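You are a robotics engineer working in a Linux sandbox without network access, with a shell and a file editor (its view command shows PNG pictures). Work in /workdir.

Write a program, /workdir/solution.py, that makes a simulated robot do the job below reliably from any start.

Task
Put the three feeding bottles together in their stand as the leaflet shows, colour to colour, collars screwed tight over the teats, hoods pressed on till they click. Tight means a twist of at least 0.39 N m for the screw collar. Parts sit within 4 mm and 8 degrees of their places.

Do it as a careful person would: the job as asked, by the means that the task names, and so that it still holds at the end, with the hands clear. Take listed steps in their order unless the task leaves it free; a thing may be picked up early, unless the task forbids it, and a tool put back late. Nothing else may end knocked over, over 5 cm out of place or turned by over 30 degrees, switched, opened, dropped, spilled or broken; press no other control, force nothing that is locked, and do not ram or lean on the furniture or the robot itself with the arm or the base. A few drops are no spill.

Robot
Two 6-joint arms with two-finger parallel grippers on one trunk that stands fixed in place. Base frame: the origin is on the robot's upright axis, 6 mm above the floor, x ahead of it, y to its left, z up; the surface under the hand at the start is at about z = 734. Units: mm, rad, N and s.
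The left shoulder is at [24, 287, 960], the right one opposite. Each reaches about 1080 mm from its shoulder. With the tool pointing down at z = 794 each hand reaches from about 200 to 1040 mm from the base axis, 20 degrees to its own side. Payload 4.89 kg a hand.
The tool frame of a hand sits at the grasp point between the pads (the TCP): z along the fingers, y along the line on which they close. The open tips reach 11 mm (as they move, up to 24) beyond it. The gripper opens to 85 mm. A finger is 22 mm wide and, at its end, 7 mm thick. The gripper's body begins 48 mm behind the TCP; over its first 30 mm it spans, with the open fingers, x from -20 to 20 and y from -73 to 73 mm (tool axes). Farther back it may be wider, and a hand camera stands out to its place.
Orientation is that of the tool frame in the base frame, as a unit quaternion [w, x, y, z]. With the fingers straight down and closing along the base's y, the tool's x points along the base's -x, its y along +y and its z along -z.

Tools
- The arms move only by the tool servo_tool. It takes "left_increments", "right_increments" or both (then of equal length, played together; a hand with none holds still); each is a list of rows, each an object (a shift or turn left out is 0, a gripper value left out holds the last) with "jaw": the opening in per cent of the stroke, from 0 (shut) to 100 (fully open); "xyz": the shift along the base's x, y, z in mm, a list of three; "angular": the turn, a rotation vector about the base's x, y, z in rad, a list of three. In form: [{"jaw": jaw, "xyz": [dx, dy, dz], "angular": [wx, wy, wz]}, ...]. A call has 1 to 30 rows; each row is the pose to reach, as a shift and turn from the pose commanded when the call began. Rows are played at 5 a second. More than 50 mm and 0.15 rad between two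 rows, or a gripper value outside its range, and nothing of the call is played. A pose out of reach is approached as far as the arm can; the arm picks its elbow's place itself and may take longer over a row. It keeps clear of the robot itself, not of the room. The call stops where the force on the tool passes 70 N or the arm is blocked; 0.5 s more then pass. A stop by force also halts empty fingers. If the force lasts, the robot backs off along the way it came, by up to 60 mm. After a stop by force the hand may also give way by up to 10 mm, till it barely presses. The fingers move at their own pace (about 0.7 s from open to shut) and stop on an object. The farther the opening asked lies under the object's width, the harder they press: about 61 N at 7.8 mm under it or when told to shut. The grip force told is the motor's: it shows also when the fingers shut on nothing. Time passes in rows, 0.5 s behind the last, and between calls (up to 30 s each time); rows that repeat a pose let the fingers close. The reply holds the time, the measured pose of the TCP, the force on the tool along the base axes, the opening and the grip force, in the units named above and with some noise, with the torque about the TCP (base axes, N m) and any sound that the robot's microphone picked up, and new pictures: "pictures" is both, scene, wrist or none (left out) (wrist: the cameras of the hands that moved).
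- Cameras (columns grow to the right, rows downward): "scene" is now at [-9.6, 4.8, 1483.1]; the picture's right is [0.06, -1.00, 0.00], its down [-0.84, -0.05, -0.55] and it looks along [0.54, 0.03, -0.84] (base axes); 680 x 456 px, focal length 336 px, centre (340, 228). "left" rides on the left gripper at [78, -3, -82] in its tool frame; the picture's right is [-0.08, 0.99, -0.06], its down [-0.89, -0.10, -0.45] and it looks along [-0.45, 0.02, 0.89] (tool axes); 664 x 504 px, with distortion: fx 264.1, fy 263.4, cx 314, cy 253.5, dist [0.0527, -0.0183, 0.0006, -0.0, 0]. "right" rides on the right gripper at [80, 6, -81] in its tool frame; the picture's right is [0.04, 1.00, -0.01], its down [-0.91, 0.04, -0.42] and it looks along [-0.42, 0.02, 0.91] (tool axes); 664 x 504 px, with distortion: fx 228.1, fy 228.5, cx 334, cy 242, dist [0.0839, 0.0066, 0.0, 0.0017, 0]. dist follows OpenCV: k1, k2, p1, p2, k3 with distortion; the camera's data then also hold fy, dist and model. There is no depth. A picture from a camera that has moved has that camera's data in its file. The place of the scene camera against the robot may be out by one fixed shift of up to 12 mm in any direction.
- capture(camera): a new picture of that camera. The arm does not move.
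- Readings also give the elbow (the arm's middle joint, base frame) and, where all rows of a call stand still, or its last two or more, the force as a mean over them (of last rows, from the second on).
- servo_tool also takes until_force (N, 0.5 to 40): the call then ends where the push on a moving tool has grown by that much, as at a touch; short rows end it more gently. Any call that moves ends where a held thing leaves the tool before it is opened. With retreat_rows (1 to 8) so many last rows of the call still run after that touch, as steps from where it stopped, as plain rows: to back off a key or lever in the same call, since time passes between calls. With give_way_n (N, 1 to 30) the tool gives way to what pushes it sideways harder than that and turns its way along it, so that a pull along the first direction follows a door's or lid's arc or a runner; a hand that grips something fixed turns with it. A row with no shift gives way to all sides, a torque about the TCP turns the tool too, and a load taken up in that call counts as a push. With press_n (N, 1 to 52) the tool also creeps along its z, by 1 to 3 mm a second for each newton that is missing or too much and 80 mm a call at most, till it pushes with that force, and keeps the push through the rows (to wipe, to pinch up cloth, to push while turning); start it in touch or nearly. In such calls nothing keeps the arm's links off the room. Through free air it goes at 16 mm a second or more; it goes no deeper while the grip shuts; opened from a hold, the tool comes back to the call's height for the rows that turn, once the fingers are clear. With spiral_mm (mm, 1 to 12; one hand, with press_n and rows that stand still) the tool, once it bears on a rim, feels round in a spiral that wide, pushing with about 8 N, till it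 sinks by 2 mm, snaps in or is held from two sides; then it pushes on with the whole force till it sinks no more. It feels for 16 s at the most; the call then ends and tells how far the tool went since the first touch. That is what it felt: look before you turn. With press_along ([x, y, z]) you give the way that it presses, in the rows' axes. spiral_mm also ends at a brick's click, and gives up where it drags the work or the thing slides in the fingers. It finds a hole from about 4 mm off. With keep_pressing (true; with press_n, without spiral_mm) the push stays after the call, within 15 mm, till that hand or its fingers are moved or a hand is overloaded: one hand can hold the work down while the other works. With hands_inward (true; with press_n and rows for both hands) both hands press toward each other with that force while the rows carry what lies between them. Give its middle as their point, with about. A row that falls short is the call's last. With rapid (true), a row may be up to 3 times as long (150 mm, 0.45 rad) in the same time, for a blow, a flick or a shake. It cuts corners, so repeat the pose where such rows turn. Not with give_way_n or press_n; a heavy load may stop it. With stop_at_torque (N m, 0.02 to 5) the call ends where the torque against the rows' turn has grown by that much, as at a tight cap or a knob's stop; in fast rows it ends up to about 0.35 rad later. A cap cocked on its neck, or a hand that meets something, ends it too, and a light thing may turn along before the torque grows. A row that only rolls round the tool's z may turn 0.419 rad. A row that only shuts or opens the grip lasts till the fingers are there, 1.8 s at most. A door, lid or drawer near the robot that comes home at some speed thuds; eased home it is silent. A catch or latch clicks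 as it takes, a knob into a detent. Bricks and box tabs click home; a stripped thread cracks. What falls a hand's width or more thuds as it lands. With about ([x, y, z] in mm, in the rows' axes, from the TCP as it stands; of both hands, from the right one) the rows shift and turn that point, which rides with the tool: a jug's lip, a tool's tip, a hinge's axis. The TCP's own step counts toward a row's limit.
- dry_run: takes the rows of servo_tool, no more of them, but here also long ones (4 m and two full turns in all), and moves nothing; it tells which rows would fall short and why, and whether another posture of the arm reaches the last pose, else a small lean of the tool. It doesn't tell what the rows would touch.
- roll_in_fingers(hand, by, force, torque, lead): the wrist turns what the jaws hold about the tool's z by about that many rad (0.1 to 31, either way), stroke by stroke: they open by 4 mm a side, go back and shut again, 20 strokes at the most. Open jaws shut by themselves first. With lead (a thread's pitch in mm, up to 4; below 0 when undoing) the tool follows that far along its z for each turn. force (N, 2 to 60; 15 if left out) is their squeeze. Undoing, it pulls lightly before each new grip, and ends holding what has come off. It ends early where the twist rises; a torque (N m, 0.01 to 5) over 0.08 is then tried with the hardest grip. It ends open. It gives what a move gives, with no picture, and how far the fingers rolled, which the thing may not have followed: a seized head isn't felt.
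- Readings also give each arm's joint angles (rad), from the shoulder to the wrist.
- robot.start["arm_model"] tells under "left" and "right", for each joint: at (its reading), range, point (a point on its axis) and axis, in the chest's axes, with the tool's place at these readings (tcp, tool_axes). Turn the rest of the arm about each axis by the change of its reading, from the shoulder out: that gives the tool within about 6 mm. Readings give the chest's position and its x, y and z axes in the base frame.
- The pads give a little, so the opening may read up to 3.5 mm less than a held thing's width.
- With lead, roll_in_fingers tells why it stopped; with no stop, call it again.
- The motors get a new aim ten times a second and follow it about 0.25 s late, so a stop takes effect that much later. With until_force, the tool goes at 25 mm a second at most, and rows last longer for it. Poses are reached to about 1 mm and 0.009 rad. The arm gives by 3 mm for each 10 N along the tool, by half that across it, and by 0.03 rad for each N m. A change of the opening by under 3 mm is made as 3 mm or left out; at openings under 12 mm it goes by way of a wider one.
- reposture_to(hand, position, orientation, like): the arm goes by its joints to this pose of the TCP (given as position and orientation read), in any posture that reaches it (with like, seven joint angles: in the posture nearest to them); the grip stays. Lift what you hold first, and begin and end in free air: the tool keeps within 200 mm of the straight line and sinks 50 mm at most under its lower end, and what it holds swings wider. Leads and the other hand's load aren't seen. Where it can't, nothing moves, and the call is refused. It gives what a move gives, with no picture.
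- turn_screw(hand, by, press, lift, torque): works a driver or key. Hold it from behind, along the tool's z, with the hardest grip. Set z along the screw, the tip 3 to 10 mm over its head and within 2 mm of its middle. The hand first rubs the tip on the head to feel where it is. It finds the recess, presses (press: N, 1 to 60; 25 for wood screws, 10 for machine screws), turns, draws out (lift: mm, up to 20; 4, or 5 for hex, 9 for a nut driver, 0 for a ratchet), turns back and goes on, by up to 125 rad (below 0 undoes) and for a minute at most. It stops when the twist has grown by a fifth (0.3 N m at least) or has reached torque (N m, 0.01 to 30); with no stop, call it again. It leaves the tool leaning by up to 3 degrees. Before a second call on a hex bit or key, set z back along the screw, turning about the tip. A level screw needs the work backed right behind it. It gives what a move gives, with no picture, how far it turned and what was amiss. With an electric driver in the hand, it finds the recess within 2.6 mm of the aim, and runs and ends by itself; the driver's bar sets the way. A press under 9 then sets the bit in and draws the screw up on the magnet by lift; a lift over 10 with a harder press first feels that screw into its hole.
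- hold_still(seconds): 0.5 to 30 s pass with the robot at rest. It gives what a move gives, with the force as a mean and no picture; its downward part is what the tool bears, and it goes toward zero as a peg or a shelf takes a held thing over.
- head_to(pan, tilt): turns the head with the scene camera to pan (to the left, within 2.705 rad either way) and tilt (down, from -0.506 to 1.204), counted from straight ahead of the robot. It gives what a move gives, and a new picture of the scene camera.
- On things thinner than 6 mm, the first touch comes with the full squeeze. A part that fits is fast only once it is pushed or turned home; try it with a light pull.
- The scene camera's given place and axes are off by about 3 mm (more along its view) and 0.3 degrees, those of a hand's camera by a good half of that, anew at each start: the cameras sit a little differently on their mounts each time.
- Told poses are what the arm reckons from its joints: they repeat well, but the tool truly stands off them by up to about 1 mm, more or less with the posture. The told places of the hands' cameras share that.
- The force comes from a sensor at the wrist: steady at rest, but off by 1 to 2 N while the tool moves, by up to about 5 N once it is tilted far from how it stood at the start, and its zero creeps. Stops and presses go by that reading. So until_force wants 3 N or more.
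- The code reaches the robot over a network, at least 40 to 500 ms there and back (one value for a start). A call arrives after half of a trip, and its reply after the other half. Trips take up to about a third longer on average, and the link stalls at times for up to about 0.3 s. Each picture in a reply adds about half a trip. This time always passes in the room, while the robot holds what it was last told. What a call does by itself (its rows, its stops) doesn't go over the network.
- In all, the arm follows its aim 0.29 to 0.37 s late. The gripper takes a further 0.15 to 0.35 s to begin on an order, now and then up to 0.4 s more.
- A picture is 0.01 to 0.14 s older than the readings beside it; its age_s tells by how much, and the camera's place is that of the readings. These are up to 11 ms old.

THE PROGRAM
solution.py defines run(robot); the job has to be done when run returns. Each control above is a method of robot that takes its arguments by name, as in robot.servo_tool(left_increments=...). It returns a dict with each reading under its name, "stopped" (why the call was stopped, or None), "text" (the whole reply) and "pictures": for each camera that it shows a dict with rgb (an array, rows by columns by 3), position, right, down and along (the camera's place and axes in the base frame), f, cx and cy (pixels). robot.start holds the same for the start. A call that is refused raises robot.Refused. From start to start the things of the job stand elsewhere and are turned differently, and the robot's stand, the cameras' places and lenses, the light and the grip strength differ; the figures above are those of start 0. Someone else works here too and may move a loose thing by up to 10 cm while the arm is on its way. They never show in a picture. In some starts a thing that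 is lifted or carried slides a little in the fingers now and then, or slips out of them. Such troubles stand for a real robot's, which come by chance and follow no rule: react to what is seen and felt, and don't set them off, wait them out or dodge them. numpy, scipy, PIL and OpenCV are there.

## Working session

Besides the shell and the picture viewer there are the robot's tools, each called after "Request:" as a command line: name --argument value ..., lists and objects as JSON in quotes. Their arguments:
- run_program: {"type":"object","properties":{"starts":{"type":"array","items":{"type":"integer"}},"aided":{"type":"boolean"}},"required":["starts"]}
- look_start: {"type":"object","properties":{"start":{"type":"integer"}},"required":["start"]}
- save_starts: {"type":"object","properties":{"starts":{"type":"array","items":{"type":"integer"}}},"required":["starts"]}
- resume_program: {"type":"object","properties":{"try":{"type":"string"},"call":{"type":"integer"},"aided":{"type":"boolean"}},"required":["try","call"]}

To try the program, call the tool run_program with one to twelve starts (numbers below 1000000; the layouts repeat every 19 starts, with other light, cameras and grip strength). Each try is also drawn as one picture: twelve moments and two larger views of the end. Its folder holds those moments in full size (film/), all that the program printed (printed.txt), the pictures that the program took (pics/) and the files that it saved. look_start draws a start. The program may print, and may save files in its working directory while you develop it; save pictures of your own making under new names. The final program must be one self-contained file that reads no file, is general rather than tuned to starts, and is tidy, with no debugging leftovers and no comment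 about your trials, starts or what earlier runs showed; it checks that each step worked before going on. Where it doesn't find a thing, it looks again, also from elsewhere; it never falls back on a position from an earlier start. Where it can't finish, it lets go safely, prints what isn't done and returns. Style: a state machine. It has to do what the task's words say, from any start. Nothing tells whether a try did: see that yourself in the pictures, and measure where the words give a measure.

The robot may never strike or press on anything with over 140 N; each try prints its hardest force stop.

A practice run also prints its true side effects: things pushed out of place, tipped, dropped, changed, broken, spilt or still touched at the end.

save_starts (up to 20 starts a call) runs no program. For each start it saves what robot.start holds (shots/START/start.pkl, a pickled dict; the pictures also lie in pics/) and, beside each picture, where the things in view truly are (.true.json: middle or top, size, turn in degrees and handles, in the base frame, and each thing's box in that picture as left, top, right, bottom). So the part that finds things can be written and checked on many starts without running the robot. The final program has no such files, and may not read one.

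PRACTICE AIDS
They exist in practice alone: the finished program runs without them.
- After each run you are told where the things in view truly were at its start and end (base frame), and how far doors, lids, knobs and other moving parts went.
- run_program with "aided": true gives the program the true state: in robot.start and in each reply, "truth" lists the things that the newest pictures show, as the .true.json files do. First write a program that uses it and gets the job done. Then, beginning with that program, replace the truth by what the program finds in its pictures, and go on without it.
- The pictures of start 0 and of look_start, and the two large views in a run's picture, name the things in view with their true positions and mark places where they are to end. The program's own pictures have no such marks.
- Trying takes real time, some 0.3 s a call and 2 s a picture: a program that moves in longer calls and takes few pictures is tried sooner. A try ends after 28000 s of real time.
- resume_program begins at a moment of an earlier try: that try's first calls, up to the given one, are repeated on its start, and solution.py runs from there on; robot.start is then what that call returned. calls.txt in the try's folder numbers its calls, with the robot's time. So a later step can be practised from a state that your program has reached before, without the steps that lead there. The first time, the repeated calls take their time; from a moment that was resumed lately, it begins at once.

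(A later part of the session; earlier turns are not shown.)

```bash
cd /workdir; grep -B4 " nip " runs/025_start416/log.txt | cut -c1-150 | sed -n 7,12p; grep -B3 " nip 0.56" runs/025_start511/log.txt | cut -c1-150;  grep -B4 " nip 0.56" runs/025_start505/log.txt | cut -c1-150; cp solution.py /tmp/sol_dev.py; cat > solution.py <<'E'
import numpy as np
def run(robot):
    s=robot.start
    h=max(('left','right'),key=lambda h:s[h+'_position'][2]); o='left' if h=='right' else 'right'
    f=open('exp.txt','w')
    def R(r): return (r[h+'_torque'][2], r[o+'_torque'][2], r[h+'_joint angles'][6])
    def still(n):
        a=np.array([R(robot.servo_tool(**{h+'_increments':[{'xyz':[0,0,0]}]})) for _ in range(n)]); return a
    def show(tag,a): print(tag,'j7 %.3f'%a[:,2].mean(),'mean %.2f'%a[:,0].mean(),a[:,0].tolist(),'holder %.2f'%a[:,1].mean(),a[:,1].tolist(),file=f,flush=True)
    show('servo',still(8))
    show('hold.5',np.array([R(robot.hold_still(seconds=.5)) for _ in range(6)]))
    show('hold3',np.array([R(robot.hold_still(seconds=3)) for _ in range(4)]))
    print(robot.hold_still(seconds=1)['text'],file=f)
    for k in range(14):
        robot.servo_tool(**{h+'_increments':[{'angular':[0,0,-.015]}]*3}); show('fw %.3f'%(.015*(k+1)),still(6))
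    for k in range(30):
        robot.servo_tool(**{h+'_increments':[{'angular':[0,0,.02]}]*3}); show('bk %.3f'%(.21-.02*(k+1)),still(6))
E
```

```text
352 t915    . l 1 jaw  [ 476.8 -176.6  861.7] F [-0.1 -1.2 -0.4] Tz 0.18 g 55.9 91.7 j7 1.401
353 t916    . l 27  {'stop_at_torque': 0.3} [ 477.1 -177.1  861.7] F [-1.2  2.2 -0.1] Tz -0.26 g 55.9 92.1 j7 1.395 stopped in row 3 (left hand): the 
354 t918    . l 4   [ 477.  -177.3  862.1] F [ 0.1 -1.8  0.9] Tz 0.62 g 55.9 91.8 j7 1.381
355 t920    . l 3   [ 477.  -177.2  862.1] F [ 3.  -4.3  1. ] Tz 1.06 g 55.9 91.3 j7 1.379
355 t920 nip 0.61 []
--
353 t845    . l 27  {'stop_at_torque': 0.3} [ 477.  -177.7  862.5] F [-1.  -0.2 -0.5] Tz 0.23 g 56.1 48.1 j7 1.393 stopped in row 2 (left hand): the t
354 t846    . l 4   [ 477.1 -177.8  862.5] F [ 0.3 -2.6  0.7] Tz 0.67 g 56.1 48.7 j7 1.379
355 t848    . l 3   [ 477.  -177.8  862.4] F [-0.9 -1.9  2.6] Tz 0.55 g 56.1 48.5 j7 1.377
355 t848 nip 0.56 []
342 t788    . l 27  {'stop_at_torque': 0.3} [510.6   2.1 852.2] F [-1.2 -1.8 -0.1] Tz -0.17 g 49.6 50.1 j7 -0.803 stopped in row 11 (left hand): the t
343 t790    . l 4   [510.7   2.1 852.3] F [ 0.3 -2.2  0.5] Tz 0.13 g 49.6 49.6 j7 -0.815
344 t791    . l 4   [510.8   2.  852.3] F [-0.2 -1.9  0.6] Tz 0.61 g 49.6 49.9 j7 -0.827
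345 t793    . l 3   [510.8   2.1 852.2] F [ 0.1 -0.8  1.2] Tz 0.57 g 49.6 50.2 j7 -0.829
345 t793 nip 0.56 []
```

Request:
resume_program --try "025_start416" --call 355

```text
start 416: the program ran to its end; ended at 1337 s after 327 calls; force stops 0; side effects: wr bottle blue is still touched; wr collar blue is still touched; picture: runs/026_start416/film.png
truly, at the start (base frame, mm): bottle stand middle [472.0, -175.0, 757.0], turned -101.0 degrees; feeding bottle middle [550.0, 344.0, 792.0], turned 159.0 degrees; latex teat middle [628.0, 39.0, 766.0], turned -121.0 degrees; feeding bottle middle [578.0, 191.0, 792.0], turned 21.0 degrees; latex teat middle [507.0, 168.0, 766.0], turned -13.0 degrees; feeding bottle middle [696.0, 173.0, 792.0], turned 176.0 degrees; latex teat middle [680.0, -40.0, 766.0], turned 134.0 degrees; screw collar middle [563.0, -518.0, 754.0], turned 157.0 degrees; teat hood middle [554.0, 51.0, 766.0], turned 132.0 degrees; screw collar middle [421.0, 63.0, 754.0], turned -112.0 degrees; teat hood middle [636.0, -205.0, 766.0], turned 114.0 degrees; screw collar middle [462.0, -447.0, 754.0], turned -100.0 degrees; teat hood middle [625.0, -448.0, 766.0], turned -9.0 degrees; bottle leaflet middle [889.0, -4.0, 876.0], turned -84.0 degrees
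truly, at the end (base frame, mm): bottle stand middle [472.0, -176.0, 757.0], turned -101.0 degrees; feeding bottle middle [493.0, -84.0, 798.0], turned 124.0 degrees; latex teat middle [478.0, -177.0, 868.0], turned -117.0 degrees; feeding bottle middle [477.0, -177.0, 801.0], turned -10.0 degrees; latex teat middle [494.0, -84.0, 866.0], turned -40.0 degrees; feeding bottle middle [460.0, -269.0, 798.0], turned 135.0 degrees; latex teat middle [461.0, -269.0, 866.0], turned 108.0 degrees; screw collar middle [493.0, -84.0, 848.0], turned -22.0 degrees; teat hood middle [554.0, 51.0, 766.0], turned 132.0 degrees; screw collar middle [477.0, -176.0, 851.0], turned 56.0 degrees; teat hood middle [636.0, -205.0, 766.0], turned 114.0 degrees; screw collar middle [460.0, -269.0, 856.0], turned -36.0 degrees; teat hood middle [625.0, -448.0, 766.0], turned -9.0 degrees; bottle leaflet middle [889.0, -4.0, 876.0], turned -84.0 degrees
```

```bash
cd /workdir; cut -c1-210 runs/026_start416/exp.txt | grep -v "^chest\|elbow\|orientation\|^head"
```

```text
servo j7 1.376 mean 0.36 [0.46, 0.43, 0.24, 0.28, 0.38, 0.6, 0.42, 0.04] holder 0.12 [0.06, 0.01, 0.23, 0.23, 0.07, -0.09, 0.09, 0.37]
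hold.5 j7 1.374 mean 0.17 [0.13, 0.32, 0.2, 0.43, 0.11, -0.18] holder 0.27 [0.27, 0.12, 0.28, 0.01, 0.36, 0.61]
hold3 j7 1.373 mean 0.02 [-0.22, 0.37, -0.04, -0.03] holder 0.53 [0.8, 0.18, 0.46, 0.69]
time: 954.2
left_position: [476.7, -177.1, 861.9]
left_contact_force: [-0.1, -0.1, 0.1]
left_mean force: [0.96, -0.26, 0.39]
left_torque: [0.13, -0.46, 0.3]
left_finger_gap: 55.9
left_gripper_force: 90.1
left_joint angles: [0.777, 0.691, 0.0, 1.367, 2.051, 1.573, 1.372]
right_position: [467.5, -175.7, 813.1]
right_contact_force: [-0.9, -3.2, -0.2]
right_mean force: [-2.42, -2.89, 0.5]
right_torque: [0.02, 0.47, 0.14]
right_finger_gap: 55.6
right_gripper_force: 90.1
right_joint angles: [0.567, 0.873, 0.0, 2.435, 4.246, 2.222, 0.403]
fw 0.015 j7 1.364 mean 0.31 [0.15, 0.58, 0.4, 0.56, 0.16, 0.02] holder 0.13 [0.31, -0.08, -0.01, -0.13, 0.31, 0.37]
fw 0.030 j7 1.351 mean 0.46 [0.23, 0.54, 0.48, 0.56, 0.8, 0.13] holder -0.06 [0.21, -0.12, -0.15, -0.17, -0.49, 0.33]
fw 0.045 j7 1.334 mean 0.30 [0.47, 0.37, 0.36, 0.15, 0.31, 0.16] holder 0.14 [-0.01, 0.02, 0.03, 0.29, 0.19, 0.29]
fw 0.060 j7 1.319 mean 0.33 [0.2, 0.41, 0.51, 0.27, 0.56, 0.03] holder 0.09 [0.26, -0.04, -0.16, 0.16, -0.12, 0.41]
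fw 0.075 j7 1.304 mean 0.17 [0.18, 0.09, -0.03, 0.11, 0.28, 0.36] holder 0.26 [0.23, 0.41, 0.43, 0.28, 0.13, 0.07]
fw 0.090 j7 1.288 mean 0.18 [0.21, 0.39, -0.18, 0.4, -0.07, 0.34] holder 0.23 [0.19, 0.02, 0.67, -0.04, 0.49, 0.06]
fw 0.105 j7 1.273 mean 0.25 [0.14, -0.02, 0.74, -0.25, 0.32, 0.56] holder 0.23 [0.4, 0.58, -0.28, 0.75, 0.1, -0.19]
fw 0.120 j7 1.253 mean 0.16 [0.66, -0.28, 0.37, -0.33, -0.16, 0.72] holder 0.23 [-0.31, 0.7, 0.09, 0.67, 0.63, -0.37]
fw 0.135 j7 1.244 mean 0.11 [-0.28, 0.08, -0.03, -0.05, 0.72, 0.25] holder 0.37 [0.85, 0.39, 0.51, 0.49, -0.26, 0.22]
fw 0.150 j7 1.238 mean 0.52 [0.64, 0.45, 0.66, 0.52, 0.3, 0.56] holder -0.08 [-0.23, -0.07, -0.16, 0.0, 0.16, -0.16]
fw 0.165 j7 1.228 mean 0.67 [0.52, 0.74, 0.65, 0.84, 0.7, 0.6] holder -0.21 [-0.07, -0.18, -0.24, -0.38, -0.3, -0.11]
fw 0.180 j7 1.213 mean 0.65 [0.72, 0.55, 0.51, 0.94, 0.28, 0.91] holder -0.14 [-0.32, -0.03, -0.04, -0.41, 0.29, -0.36]
fw 0.195 j7 1.195 mean 0.59 [0.77, 0.75, 0.98, 0.54, 0.29, 0.22] holder -0.08 [-0.23, -0.24, -0.42, -0.01, 0.24, 0.18]
fw 0.210 j7 1.181 mean 0.99 [1.01, 1.42, 1.06, 0.75, 0.77, 0.93] holder -0.60 [-0.6, -1.03, -0.69, -0.41, -0.37, -0.5]
bk 0.190 j7 1.190 mean 0.53 [0.44, 0.67, 0.6, 0.52, 0.43, 0.51] holder -0.11 [-0.07, -0.24, -0.13, -0.08, -0.01, -0.11]
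bk 0.170 j7 1.203 mean -0.25 [-0.69, -0.13, -0.28, 0.16, -0.12, -0.45] holder 0.75 [1.31, 0.52, 0.79, 0.33, 0.54, 0.99]
bk 0.150 j7 1.215 mean 0.16 [0.13, 0.06, 0.14, 0.3, 0.52, -0.18] holder 0.29 [0.28, 0.35, 0.3, 0.18, -0.06, 0.72]
bk 0.130 j7 1.235 mean -0.07 [-0.07, -0.63, -0.14, 0.01, 0.1, 0.3] holder 0.49 [0.43, 1.04, 0.56, 0.42, 0.36, 0.13]
bk 0.110 j7 1.256 mean -0.25 [-0.42, -0.18, -0.39, -0.17, -0.04, -0.32] holder 0.70 [0.86, 0.6, 0.79, 0.61, 0.61, 0.74]
bk 0.090 j7 1.272 mean -0.16 [-0.21, -0.43, 0.03, -0.22, -0.01, -0.14] holder 0.62 [0.69, 0.86, 0.4, 0.71, 0.41, 0.65]
bk 0.070 j7 1.290 mean -0.16 [-0.53, -0.38, -0.03, -0.57, 0.46, 0.1] holder 0.57 [0.93, 0.83, 0.53, 1.03, -0.16, 0.24]
bk 0.050 j7 1.316 mean -0.07 [-0.26, -0.09, -0.07, -0.03, 0.04, -0.04] holder 0.51 [0.71, 0.59, 0.4, 0.47, 0.46, 0.45]
bk 0.030 j7 1.335 mean -0.04 [-0.07, -0.02, -0.03, -0.03, -0.04, -0.02] holder 0.43 [0.48, 0.51, 0.49, 0.4, 0.33, 0.4]
bk 0.010 j7 1.360 mean -0.02 [0.0, -0.04, -0.06, -0.04, 0.02, -0.01] holder 0.41 [0.35, 0.43, 0.51, 0.48, 0.32, 0.39]
bk -0.010 j7 1.377 mean -0.02 [-0.06, -0.02, 0.08, -0.08, -0.08, 0.02] holder 0.48 [0.58, 0.48, 0.36, 0.48, 0.61, 0.39]
bk -0.030 j7 1.401 mean -0.07 [-0.02, -0.07, -0.07, -0.1, -0.06, -0.09] holder 0.57 [0.49, 0.55, 0.53, 0.48, 0.63, 0.72]
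bk -0.050 j7 1.419 mean -0.01 [-0.04, -0.04, -0.03, 0.02, 0.03, 0.02] holder 0.43 [0.46, 0.46, 0.41, 0.42, 0.37, 0.43]
bk -0.070 j7 1.437 mean -0.03 [-0.07, -0.04, -0.08, -0.01, -0.01, 0.01] holder 0.51 [0.64, 0.64, 0.48, 0.4, 0.46, 0.44]
bk -0.090 j7 1.459 mean 0.01 [0.03, 0.04, -0.01, 0.01, 0.0, -0.02] holder 0.39 [0.52, 0.31, 0.36, 0.35, 0.32, 0.47]
bk -0.110 j7 1.480 mean -0.04 [-0.04, -0.02, 0.01, -0.08, -0.08, -0.03] holder 0.46 [0.29, 0.47, 0.39, 0.6, 0.61, 0.38]
bk -0.130 j7 1.497 mean -0.03 [0.01, -0.03, 0.0, -0.06, -0.04, -0.07] holder 0.54 [0.45, 0.59, 0.62, 0.56, 0.51, 0.49]
bk -0.150 j7 1.517 mean -0.02 [0.03, -0.05, -0.02, 0.02, -0.04, -0.07] holder 0.48 [0.39, 0.45, 0.5, 0.43, 0.57, 0.53]
bk -0.170 j7 1.539 mean -0.01 [0.1, -0.07, -0.04, -0.05, -0.06, 0.06] holder 0.48 [0.29, 0.7, 0.34, 0.51, 0.6, 0.45]
bk -0.190 j7 1.557 mean -0.04 [-0.07, 0.01, -0.08, -0.03, 0.0, -0.06] holder 0.50 [0.48, 0.57, 0.51, 0.39, 0.54, 0.53]
bk -0.210 j7 1.576 mean -0.04 [-0.07, -0.01, -0.08, -0.01, -0.06, -0.01] holder 0.53 [0.57, 0.42, 0.63, 0.46, 0.47, 0.6]
bk -0.230 j7 1.600 mean -0.02 [0.0, -0.02, 0.0, -0.05, 0.01, -0.07] holder 0.51 [0.43, 0.45, 0.58, 0.58, 0.4, 0.63]
bk -0.250 j7 1.618 mean -0.01 [-0.06, -0.01, 0.02, 0.03, 0.0, -0.05] holder 0.48 [0.62, 0.47, 0.37, 0.44, 0.35, 0.65]
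bk -0.270 j7 1.641 mean -0.04 [-0.03, -0.02, -0.04, -0.04, 0.01, -0.1] holder 0.52 [0.53, 0.49, 0.53, 0.61, 0.32, 0.64]
bk -0.290 j7 1.656 mean -0.02 [0.02, -0.06, 0.02, -0.05, -0.03, -0.03] holder 0.47 [0.36, 0.62, 0.34, 0.55, 0.48, 0.44]
bk -0.310 j7 1.682 mean 0.00 [0.03, -0.07, 0.09, -0.06, 0.05, -0.02] holder 0.46 [0.33, 0.54, 0.25, 0.66, 0.41, 0.57]
bk -0.330 j7 1.698 mean 0.04 [0.02, 0.03, 0.04, 0.05, 0.04, 0.04] holder 0.34 [0.37, 0.27, 0.4, 0.27, 0.29, 0.42]
bk -0.350 j7 1.718 mean -0.05 [-0.03, -0.08, -0.07, 0.03, 0.03, -0.2] holder 0.50 [0.54, 0.52, 0.62, 0.26, 0.44, 0.64]
bk -0.370 j7 1.739 mean -0.05 [0.03, 0.03, -0.05, 0.01, -0.16, -0.13] holder 0.50 [0.24, 0.44, 0.61, 0.4, 0.7, 0.61]
bk -0.390 j7 1.757 mean -0.07 [-0.15, -0.13, 0.01, -0.05, 0.02, -0.15] holder 0.57 [0.62, 0.69, 0.45, 0.44, 0.46, 0.76]
```

```bash
cd /workdir && ls && cat src/60_job.py
```

```text
__pycache__
dev
keep
pics
runs
shots
solution.py
src
start0
# ---------------------------------------------------------------- the job

class State(Enum):
    FIND_STAND = auto()
    SURVEY = auto()
    CHOOSE = auto()
    PICK = auto()
    SET_DOWN = auto()
    SEAT = auto()
    HOLD = auto()
    MAKE_ROOM = auto()
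    TIGHTEN = auto()
    CLICK = auto()
    CENTRE = auto()
    RECOVER = auto()
    INSPECT = auto()
    END = auto()


class Job:
    """The state machine. Each state is a method that does its step, checks it and names the next state.

    A check that fails raises Setback, which leads to RECOVER: the hands come clear, the
    bench is looked over afresh, and the work goes on from what is seen.
    """
    MOST_VISITS = {State.FIND_STAND: 3, State.SURVEY: 20, State.PICK: 45, State.HOLD: 16, State.CLICK: 14,
                   State.CENTRE: 5, State.RECOVER: 20}

    def __init__(self, robot):
        self.robot = robot
        readings = dict(robot.start)
        self.arms = [Arm(robot, side, readings) for side in ("left", "right")]
        self.bench = Bench()
        self.step = self.colour = self.part = self.plan = None

    def run(self):
        state, visits = State.FIND_STAND, Counter()
        while state is not State.END and visits[state] < self.MOST_VISITS.get(state, 200):
            visits[state] += 1
            state = self.attempt(getattr(self, state.name.lower()))
        self.end()

    def attempt(self, action):
        """Do an action. Returns the state that it names, or RECOVER if it fails."""
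        try:
            return action()
        except (Setback, self.robot.Refused) as setback:
            print(f"{action.__name__}: {setback}")
            return State.RECOVER

    # ---- moves and looks that the states share

    def other(self, arm):
        return self.arms[arm is self.arms[0]]

    def travel(self, arm, goal):
        """Go to a pose, or as near over it as there is room. Returns whether the arm kept to its route."""
        poses = self.bench.route(arm, arm.within_reach(goal), self.other(arm))
        arm.follow(poses)
        return np.linalg.norm(poses[-1].position - arm.hand.position) < 12

    def park(self, arm):
        rest = Hand.at(at_height(arm.linkage.rest, self.bench.table + 320), 0.0, gap=arm.hand.gap)
        if level_distance(rest.position, arm.hand.position) > 40 or arm.hand.position[2] < rest.position[2] - 40:
            if not self.travel(arm, rest):
                raise Setback(f"the {arm.side} arm did not get out of the way")

    def look_over(self, arm, place):
        """A wide view from high up."""
        self.park(self.other(arm))
        self.travel(arm, Hand.at(at_height(place, self.bench.table + 290), 0.0, gap=arm.hand.gap))
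        return arm.look()

    def look_down(self, arm, point, yaw, ahead=58.0):
        """A close view of a point, with the fingers so far ahead of it."""
        self.travel(arm, Hand.at(point + ahead * heading(yaw) + 60 * UP, yaw, gap=arm.hand.gap))
        return arm.look()

    def let_go(self, arm, gap):
        """Open the fingers and draw them back."""
        arm.ease()
        arm.open_to(gap)
        arm.move(arm.hand.shifted(40 * unit(UP - arm.hand.axes[2])), step=14.0)

    def reach_down(self, arm, goal):
        """Go over a pose and down to it by feel."""
        arrived = self.travel(arm, goal) and (arm.feel_to(goal) < 4 or not arm.leant and arm.feel_to(goal) < 4)
        if not arrived or arm.leant:
            self.bench.failed_poses.append(goal)
            raise Setback(f"the {arm.side} hand was stopped on its way down")

    def handiest(self, part):
        """The arm that best works on a part from above, and its yaw for that."""
        ways = [(merit + 8 * (arm is self.arm), arm, grasp.yaw)
                for arm in self.arms for merit, grasp in [self.bench.best_grasp(arm, part)]]
        _, self.arm, yaw = max(ways, key=first)
        self.park(self.other(self.arm))
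        return self.arm, yaw

    def track_stand(self, view):
        bench = self.bench
        values, share = fit_outlines(StandModel(bench.filled()), [view], bench.stand.values(),
                                     [4, 4, 0, 0.03, 0], (9, 6, 3, 2))
        if share < 0.3:
            raise Setback("the stand is not where it was")
        bench.stand = Stand.of(values)

    @staticmethod
    def locate(part, views, rise=0.0):
        seen, share = fit_upright(part, views, rise)
        if share < 0.45:
            raise Setback(f"the {part.colour} {part.kind} is not where it should be")
        return seen

    def base_of(self, step, colour, view):
        """Where a step's part has to go, going by what it sits on."""
        place = self.bench.place(step, colour)
        feet = [self.locate(self.bench.place(below, colour), [view]).foot for below in CENTRED_ON[step]]
        return replace(place, foot=at_height(np.mean(feet or [place.foot], axis=0), place.foot[2]))

    # ---- finding things

    def find_stand(self):
        """Find the stand, and from it the table's height, the parts' scale and the cameras' errors."""
        self.bench.stand = None
        for arm in self.arms:
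            arm.move(replace(arm.hand, position=at_height(arm.hand.position, TABLE_GUESS + 330)))
            self.park(arm)
        for pan, tilt in ((0.0, 0.95), (0.4, 0.85), (-0.4, 0.85)):
            scene = View(self.robot.head_to(pan=pan, tilt=tilt)["pictures"]["scene"])
            for guess in stand_guesses(scene, np.array([620.0, 0.0, TABLE_GUESS]), (360, 500)):
                self.bench.stand, self.bench.leaflet = guess, find_leaflet(scene, guess)
                arms = sorted(self.arms, key=lambda arm: level_distance(arm.linkage.base, guess.foot))
                if self.calibrate(arms[0], rough=True) and self.calibrate(arms[1], rough=False):
                    return State.SURVEY
        self.bench.stand = None
        raise Setback("the stand is not in sight")

    def calibrate(self, arm, rough):
        """Look at the stand from five sides and fit it together with the camera's mount."""
        self.park(self.other(arm))
        stand, views = self.bench.stand, []
        middle = arm.linkage.azimuth(Hand.at(stand.foot, 0.0))
        for turn, ahead, height, pitch in ((0, 30, 200, 0), (-1.5, 30, 130, 0), (0, -70, 130, 0.5),
                                           (1.5, 30, 130, 0), (2.7, 30, 160, 0)):
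            self.travel(arm, Hand.at(stand.foot + ahead * heading(middle + turn) + height * UP, middle + turn, pitch))
            views.append(arm.look())
        guesses = stands_along_sight(views[0], stand) if rough else [stand]
        spread = [10, 10, 10, 0.1, 0.05] if rough else [2, 2, 0.2, 0.01, 0.001]
        share, stand, mount_error = max((fit_mount(views, guess, spread) for guess in guesses), key=first)
        if share > 0.5:
            self.bench.stand, arm.mount_error = stand, mount_error
        return share > 0.5

    def survey(self):
        """Find the loose parts, from further places for as long as one is missing or in doubt."""
        bench, views = self.bench, []
        for places in (((-20, 90), (130, 330), (-90, 310)), ((-200, 60), (-60, 540), (200, 540), (260, 130))):
            for arm in sorted(self.arms, key=lambda arm: level_distance(arm.hand.position, bench.stand.foot)):
                views += [self.look_over(arm, bench.stand.foot + (x, -y * arm.linkage.inwards, 0)) for x, y in places]
            bench.loose, sure = find_parts(bench.wanted(), views, bench.stand, bench.fitted())
            if sure:
                break
        if bench.area is None:
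            places = [thing.foot[:2] for thing in [*bench.loose, bench.stand]]
            bench.area = cv2.convexHull(np.float32(places))
        return State.CHOOSE

    def inspect(self):
        """See how far each bottle has truly got, and at the end whether it stands in the middle of its well."""
        bench, askew = self.bench, []
        self.find_stand_again()
        if self.arm.load is not None:
            self.set_down()
        for colour in COLOURS:
            arm, yaw = self.handiest(bench.place("hood", colour))
            view = self.look_down(arm, bench.stand.well(colour, 150.0), yaw)
            self.track_stand(view)
            bench.progress[colour], top = self.progress_seen(colour, view)
            if top is not None and level_distance(top.foot, bench.stand.well(colour)) > 2.5:
                askew.append(colour)
        if bench.workable():
            return State.SURVEY if bench.wanted() else State.CHOOSE
        self.colour = askew[0] if askew else None
        return State.CENTRE if askew else State.END

    def find_stand_again(self):
        """Look for the stand round where it was, from one place after another."""
        bench = self.bench
        arm = self.arm if self.arm.load is not None else self.handiest(bench.place("hood", "blue"))[0]
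        for x, y in ((30, 0), (-60, 120), (120, -120)):
            view = self.look_over(arm, bench.stand.foot + (x, y, 0))
            guesses = [bench.stand] + stand_guesses(view, bench.stand.foot, (160, 160), [bench.stand.scale])
            fits = [match_stand(view, guess, [20, 20, 0, 0.2, 0], bench.filled()) for guess in guesses]
            stand, share = max(fits, key=lambda fit: fit[1])
            if share > 0.3:
                bench.stand = stand
                return
        raise Setback("the stand is not in sight")

    def progress_seen(self, colour, view):
        """How many steps a view from above shows to be done in a well, and the uppermost part there.

        Where colour but no plain part shows on a bottle that had its teat, a stray part is taken to cover it.
        """
        believed = self.bench.progress[colour]
        for done in (5 if believed < 6 else 6, 3 if believed < 4 else 4, 2, 1):
            top, share = fit_upright(self.bench.place(STEPS[done - 1], colour), [view])
            if share > (0.5 if done == believed else 0.72):
                return done, top
        pixels = view.project(self.bench.place("collar", colour).spheres()[:, :3])
        covered = sum(view.sample(view.tint(hue), pixels).mean() for hue in HUES) > 0.3
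        return (min(believed, 4) if believed > 1 and covered else 0), None

    def choose(self):
        """Take the next step in the leaflet's order, with the part and the arm that suit it best.

        A part that has fallen on the stand comes first, as it is in the way.
        """
        bench = self.bench
        if not bench.workable():
            return State.INSPECT
        self.step, self.colour = bench.workable()[0]
        if self.step not in SHAPES:
            return State.HOLD if self.step == "tighten" else State.CLICK
        ways = [(bench.carry_merit(arm, part, place) + 4 * (arm is self.arm) + 200 * bench.stand.under(part.middle),
                 arm, part, colour)
                for step, colour in bench.workable() if step == self.step for place in [bench.place(step, colour)]
                for part in bench.loose if (part.kind, part.colour) == (place.kind, place.colour) for arm in self.arms]
        merit, *way = max(ways, key=first, default=(-np.inf,))
        if not np.isfinite(merit):
            raise Setback(f"no {self.step} for the {self.colour} bottle is in sight and in reach")
        self.arm, self.part, self.colour = way
        return State.PICK

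    # ---- handling parts

    def pick(self):
        arm, bench, rough = self.arm, self.bench, self.part
        self.park(self.other(arm))
        arm.open_to(open_gap(rough))
        part = self.examine(arm, rough)
        bench.loose[bench.loose.index(rough)] = part
        merit, grasp = bench.best_grasp(arm, part)
        if not np.isfinite(merit):
            return State.CHOOSE
        arm.open_to(grasp.gap)
        self.reach_down(arm, grasp)
        self.close_on(arm, part)
        bench.loose.remove(part)
        arm.move(arm.hand.shifted(25 * UP), step=13.0)
        place = bench.place(self.step, self.colour)
        direct = part.kind == self.step and part.tilt < 0.1 and lengthwise(arm.load)
        return State.SEAT if direct and bench.best_delivery(arm, arm.load, place)[0] > -20 else State.SET_DOWN

    def examine(self, arm, rough):
        """The exact pose of a loose part, from two close views, and from two more if it has tipped."""
        top, yaw = at_height(rough.middle, rough.extent(1)), self.bench.best_grasp(arm, rough)[1].yaw
        views = [self.look_down(arm, top, yaw, ahead) for ahead in (58.0, -15.0)]
        part = closest_pose(rough, views, self.bench.stand)
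        if part is not None and part.tilt > 0.1:
            top, middle = at_height(part.middle, part.extent(1)), arm.linkage.azimuth(arm.hand)
            views += [self.look_down(arm, top, middle + turn, -10.0) for turn in (-1.5, 1.5)]
            part = closest_pose(part, views, self.bench.stand)
        if part is None:
            raise Setback(f"the {rough.colour} {rough.kind} is not where it was")
        return part

    def close_on(self, arm, part):
        """Grip a part: a hard one with full force, a teat only till it gives no more."""
        for gap in (33.0, 15.0, 9.0) if part.kind == "teat" else (0.0,):
            arm.grip(gap * part.scale)
            if arm.reading("gripper_force") > 10:
                break
        if not arm.grips(part) or part.kind == "teat" and arm.hand.gap > 36.5 * part.scale:
            self.bench.failed_poses.append(arm.hand)
            raise Setback(f"the fingers missed the {part.kind}")
        arm.take_up(part)

    def set_down(self):
        """Stand the load on a free spot: to right it, to hand it on, or to have it out of the way."""
        arm, bench = self.arm, self.bench
        seat = bench.stand.well(self.colour)
        takers = [taker for taker in self.arms if reaches(taker, seat)] or self.arms
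        goal = bench.setting_down(arm, takers, 190.0 if self.step == "tighten" else 0.0)
        self.reach_down(arm, goal.shifted(22 * UP))
        arm.feel_to(goal.shifted(-10 * UP), step=2.0)
        bench.loose.append(carried(arm.load, arm.hand).settled(bench.table))
        self.let_go(arm, max(goal.gap, arm.hand.gap + 10))
        return State.CHOOSE

    def seat(self):
        """Bring the load over its place, lower it by feel, and let go once it is down."""
        arm, bench = self.arm, self.bench
        place = bench.place(self.step, self.colour)
        yaw = bench.best_delivery(arm, arm.load, place)[1].yaw
        for tries_left in (2, 1, 0):
            view = self.look_down(arm, delivering(arm.load, place.foot, yaw, 0.0).position, yaw)
            self.track_stand(view)
            place = self.base_of(self.step, self.colour, view)
            load = seen_in_hand(arm.load, view)
            if load is None or not lengthwise(load):
                return State.SET_DOWN
            arm.load = load
            goal = delivering(load, place.foot, yaw)
            self.travel(arm, goal)
            arm.feel_to(goal.shifted((31 if self.step == "bottle" else 15) * UP))
            if tries_left and has_slid(load, arm.look()):
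                continue
            if self.lower_in(arm, goal):
                clicked = self.step == "hood" and arm.heard_snap
                self.let_go(arm, goal.gap)
                self.check_seated(arm, place, yaw)
                bench.progress[self.colour] += 1 + clicked
                return State.CHOOSE
            arm.move(arm.hand.shifted(40 * UP), step=14.0)
        raise Setback(f"the {place.colour} {place.kind} does not go in")

    def lower_in(self, arm, goal):
        """Lower the load until it bears, feeling round if that may be on a rim. Returns whether it got to its depth."""
        def proud():
            return arm.hand.position[2] - goal.position[2]

        arm.heard_snap, leeway = False, 8.0 if self.step == "bottle" else 3.0
        arm.feel_to(goal.shifted(-10 * UP), step=2.0)
        if abs(proud()) > leeway - 0.5 and not arm.heard_snap:
            arm.press(9, 3, spiral_mm=3)
        if self.step == "hood" and -8.5 < proud() < leeway and not arm.heard_snap:
            arm.press(25, 6)
        return -8.5 < proud() < leeway

    def check_seated(self, arm, place, yaw):
        view = self.look_down(arm, place.foot + place.height * UP, yaw)
        self.track_stand(view)
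        if level_distance(self.locate(place, [view]).foot, place.foot) > (3 if place.kind == "teat" else 7):
            raise Setback(f"the {place.kind} sits off its place")

    # ---- screwing and pressing

    def hold(self):
        """Grip a bottle from the side, in the middle of its well, so that it cannot turn."""
        bench, self.plan = self.bench, self.plan_screwing()
        if self.plan is None:
            return State.MAKE_ROOM
        arm, planned = self.plan.holder, bench.place("collar", self.colour)
        arm.open_to(self.plan.hold.gap)
        view = self.look_down(arm, planned.foot + 50 * UP, arm.linkage.azimuth(Hand.at(planned.foot, 0.0)))
        self.track_stand(view)
        place = bench.place("collar", self.colour)
        seen = self.locate(place, [view])
        self.reach_down(arm, self.plan.hold.shifted(seen.foot - planned.foot))
        self.clamp(arm, seen)
        arm.move(arm.hand.shifted(place.foot - seen.foot), step=1.5)
        return State.TIGHTEN

    @staticmethod
    def clamp(arm, part):
        arm.grip(0.0)
        if abs(arm.hand.gap - 2 * part.radius) > 7:
            raise Setback(f"the {arm.side} hand missed its grip")

    def plan_screwing(self):
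        """The best plan that the holding arm can follow with some room to spare, once the other arm is parked."""
        things = self.bench.things(but=self.bench.place("collar", self.colour))
        for plan in self.bench.screwing_plans(self.arms, self.colour, things)[:40]:
            self.park(plan.turner)
            poses = self.bench.route(plan.holder, plan.hold, plan.turner)
            swayed = [Hand.at(pose.position, pose.yaw + yaw, pose.pitch + pitch)
                      for pose, yaw, pitch in product((poses[-1], plan.hold), (-0.04, 0.04), (-0.04, 0.04))]
            if plan.holder.can_follow(poses[::-1 - len(poses) // 21][::-1] + swayed):
                return plan
        return None

    def make_room(self):
        """Choose a loose part to be moved out of the holding hand's way."""
        bench, collar = self.bench, self.bench.place("collar", self.colour)
        things = bench.things(but=collar)
        unusable = len(bench.screwing_plans(self.arms, self.colour, things))
        for part in sorted(bench.loose, key=lambda part: level_distance(part.middle, collar.middle)):
            things = [thing for thing in things if thing is not part]
            if len(bench.screwing_plans(self.arms, self.colour, things)) > unusable:
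                self.part = part
                self.handiest(part)
                return State.PICK
        raise Setback(f"there is no room to hold the {self.colour} bottle")

    def tighten(self):
        """Screw the collar of the held bottle down, see that it is home, and take both hands away."""
        holder, turner, home = self.plan.holder, self.plan.turner, self.bench.place("tighten", self.colour)
        turner.open_to(open_gap(home))
        twist = self.screw(turner, replace(home, foot=at_height(self.measure_collar(home).foot, home.foot[2])))
        self.let_go(turner, open_gap(home))
        proud = self.measure_collar(home).foot[2] - home.foot[2]
        self.park(turner)
        holder.open_to(self.plan.hold.gap)
        holder.move(holder.hand.shifted(110 * UP), step=14.0)
        if twist < TIGHT_ENOUGH or proud > 3:
            raise Setback(f"the {self.colour} collar took {twist:.2f} N m and stands {proud:.0f} mm proud")
        self.bench.progress[self.colour] += 1
        return State.CHOOSE

    def measure_collar(self, home):
        """The held bottle's collar, with its height, from two views."""
        arm, yaw = self.plan.turner, self.plan.yaw - self.plan.stroke / 2
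        views = [self.look_down(arm, home.foot + 47 * UP, yaw, ahead) for ahead in (66.0, 0.0)]
        return self.locate(replace(home, foot=home.foot + 3 * UP), views, rise=5.0)

    def screw(self, arm, collar):
        """Turn a collar clockwise, stroke by stroke, until it is tight. Returns the twist that it took.

        Where the open hand feels a twist, it has met the other hand, and the stroke is shortened at that end.
        """
        start, stroke = turning_grasp(collar, self.plan.yaw), self.plan.stroke
        self.reach_down(arm, start.turned(-stroke / 2))
        rest, turned, twist = arm.twist, 0.0, 0.0
        while turned < MOST_TURN and twist < TIGHT_ENOUGH and stroke > 0.3:
            if arm.move(start, stop_at_torque=0.2) or abs(arm.twist - rest) > 0.08:
                start, stroke = start.turned(-0.2), stroke - 0.2
                continue
            self.clamp(arm, collar)
            rows = [{"angular": [0.0, 0.0, -turn], "xyz": [0.0, 0.0, -0.8 - THREAD_PITCH * turn / (2 * np.pi)]}
                    for turn in np.linspace(0, stroke, 2 + int(stroke / 0.06))[1:]]
            if arm.servo(rows, stop_at_torque=0.3) or abs(arm.twist - rest) > 0.25:
                twist = self.nip_up(arm, rest)
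            turned += stroke
            arm.open_to(start.gap)
            if abs(arm.twist - rest) > 0.08:
                twist, stroke = 0.0, stroke - 0.2
        return twist

    @staticmethod
    def nip_up(arm, rest):
        """Turn on in small steps until the collar bears well over the twist asked for, even after a pause.

        Returns the twist that it bore, or 0 if it kept giving.
        """
        for _ in range(14):
            arm.servo([{"angular": [0.0, 0.0, -0.025]}] * 4)
            if (twist := arm.twist - rest) >= TIGHT:
                arm.servo([{"xyz": [0.0, 0.0, 0.0]}] * 3)
                if arm.twist - rest >= TIGHT_ENOUGH:
                    return min(twist, arm.twist - rest)
        return 0.0

    def click(self):
        """Press on a hood's top with shut fingers until it clicks, or has had more than any catch takes."""
        arm, yaw = self.handiest(self.bench.place("hood", self.colour))
        arm.grip(0.0)
        hood = self.look_at_hood(arm, yaw)
        top = Hand.at(hood.foot + (hood.height + finger_reach(0.0)) * UP, yaw, gap=0.0)
        self.travel(arm, top)
        arm.heard_snap = False
        arm.feel_to(top.shifted(-8 * UP), step=2.5)
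        for force in (35, 52, 52):
            if not arm.heard_snap:
                arm.press(force, 10)
        proud = arm.hand.position[2] - top.position[2]
        self.let_go(arm, 0.0)
        if not arm.heard_snap and not -5 < proud < 0.5:
            raise Setback(f"the {self.colour} hood did not click")
        self.bench.progress[self.colour] += 1
        return State.CHOOSE

    def look_at_hood(self, arm, yaw):
        view = self.look_down(arm, self.bench.stand.well(self.colour, 155.0), yaw)
        self.track_stand(view)
        return self.locate(self.bench.place("hood", self.colour), [view])

    def centre(self):
        """Slide a finished bottle to the middle of its well."""
        arm, yaw = self.handiest(self.bench.place("hood", self.colour))
        arm.open_to(open_gap(self.bench.place("hood", self.colour)))
        hood = self.look_at_hood(arm, yaw)
        self.reach_down(arm, end_grasp(hood, yaw))
        self.clamp(arm, hood)
        arm.move(arm.hand.shifted(self.bench.place("hood", self.colour).foot - hood.foot), step=1.0)
        self.let_go(arm, open_gap(hood))
        return State.INSPECT

    # ---- setbacks and the end

    def clear_hands(self):
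        """Let go of anything that stands by itself and lift the hands, the upper one first."""
        for arm in sorted(self.arms, key=lambda arm: -arm.hand.position[2]):
            if arm.load is None and arm.reading("gripper_force") > 2:
                arm.ease()
                arm.open_to(arm.hand.gap + 14)
            if arm.load is None and abs(arm.hand.pitch) > 0.6:
                arm.move(Hand.at(arm.hand.position, arm.hand.yaw, 0.95 * arm.hand.pitch))
            if arm.load is None:
                self.park(arm)

    def recover(self):
        self.bench.setbacks[self.step, self.colour] += 1
        self.clear_hands()
        if self.bench.stand is None:
            return State.FIND_STAND
        return State.INSPECT

    def lower_load(self):
        """Put the load down on whatever is under it."""
        arm = self.arm
        arm.feel_to(replace(arm.hand, position=at_height(arm.hand.position, self.bench.table)))
        self.let_go(arm, arm.hand.gap + 14)

    def end(self):
        """Put down what is still held, take the hands away and tell what isn't done."""
        for action in (self.set_down, self.lower_load):
            if self.arm.load is not None:
                self.attempt(action)
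        self.attempt(self.clear_hands)
        left = self.bench.pending()
        print("Not done: " + ", ".join(f"{step} ({colour})" for step, colour in left) if left else "Done.")


def run(robot):
    Job(robot).run()
```

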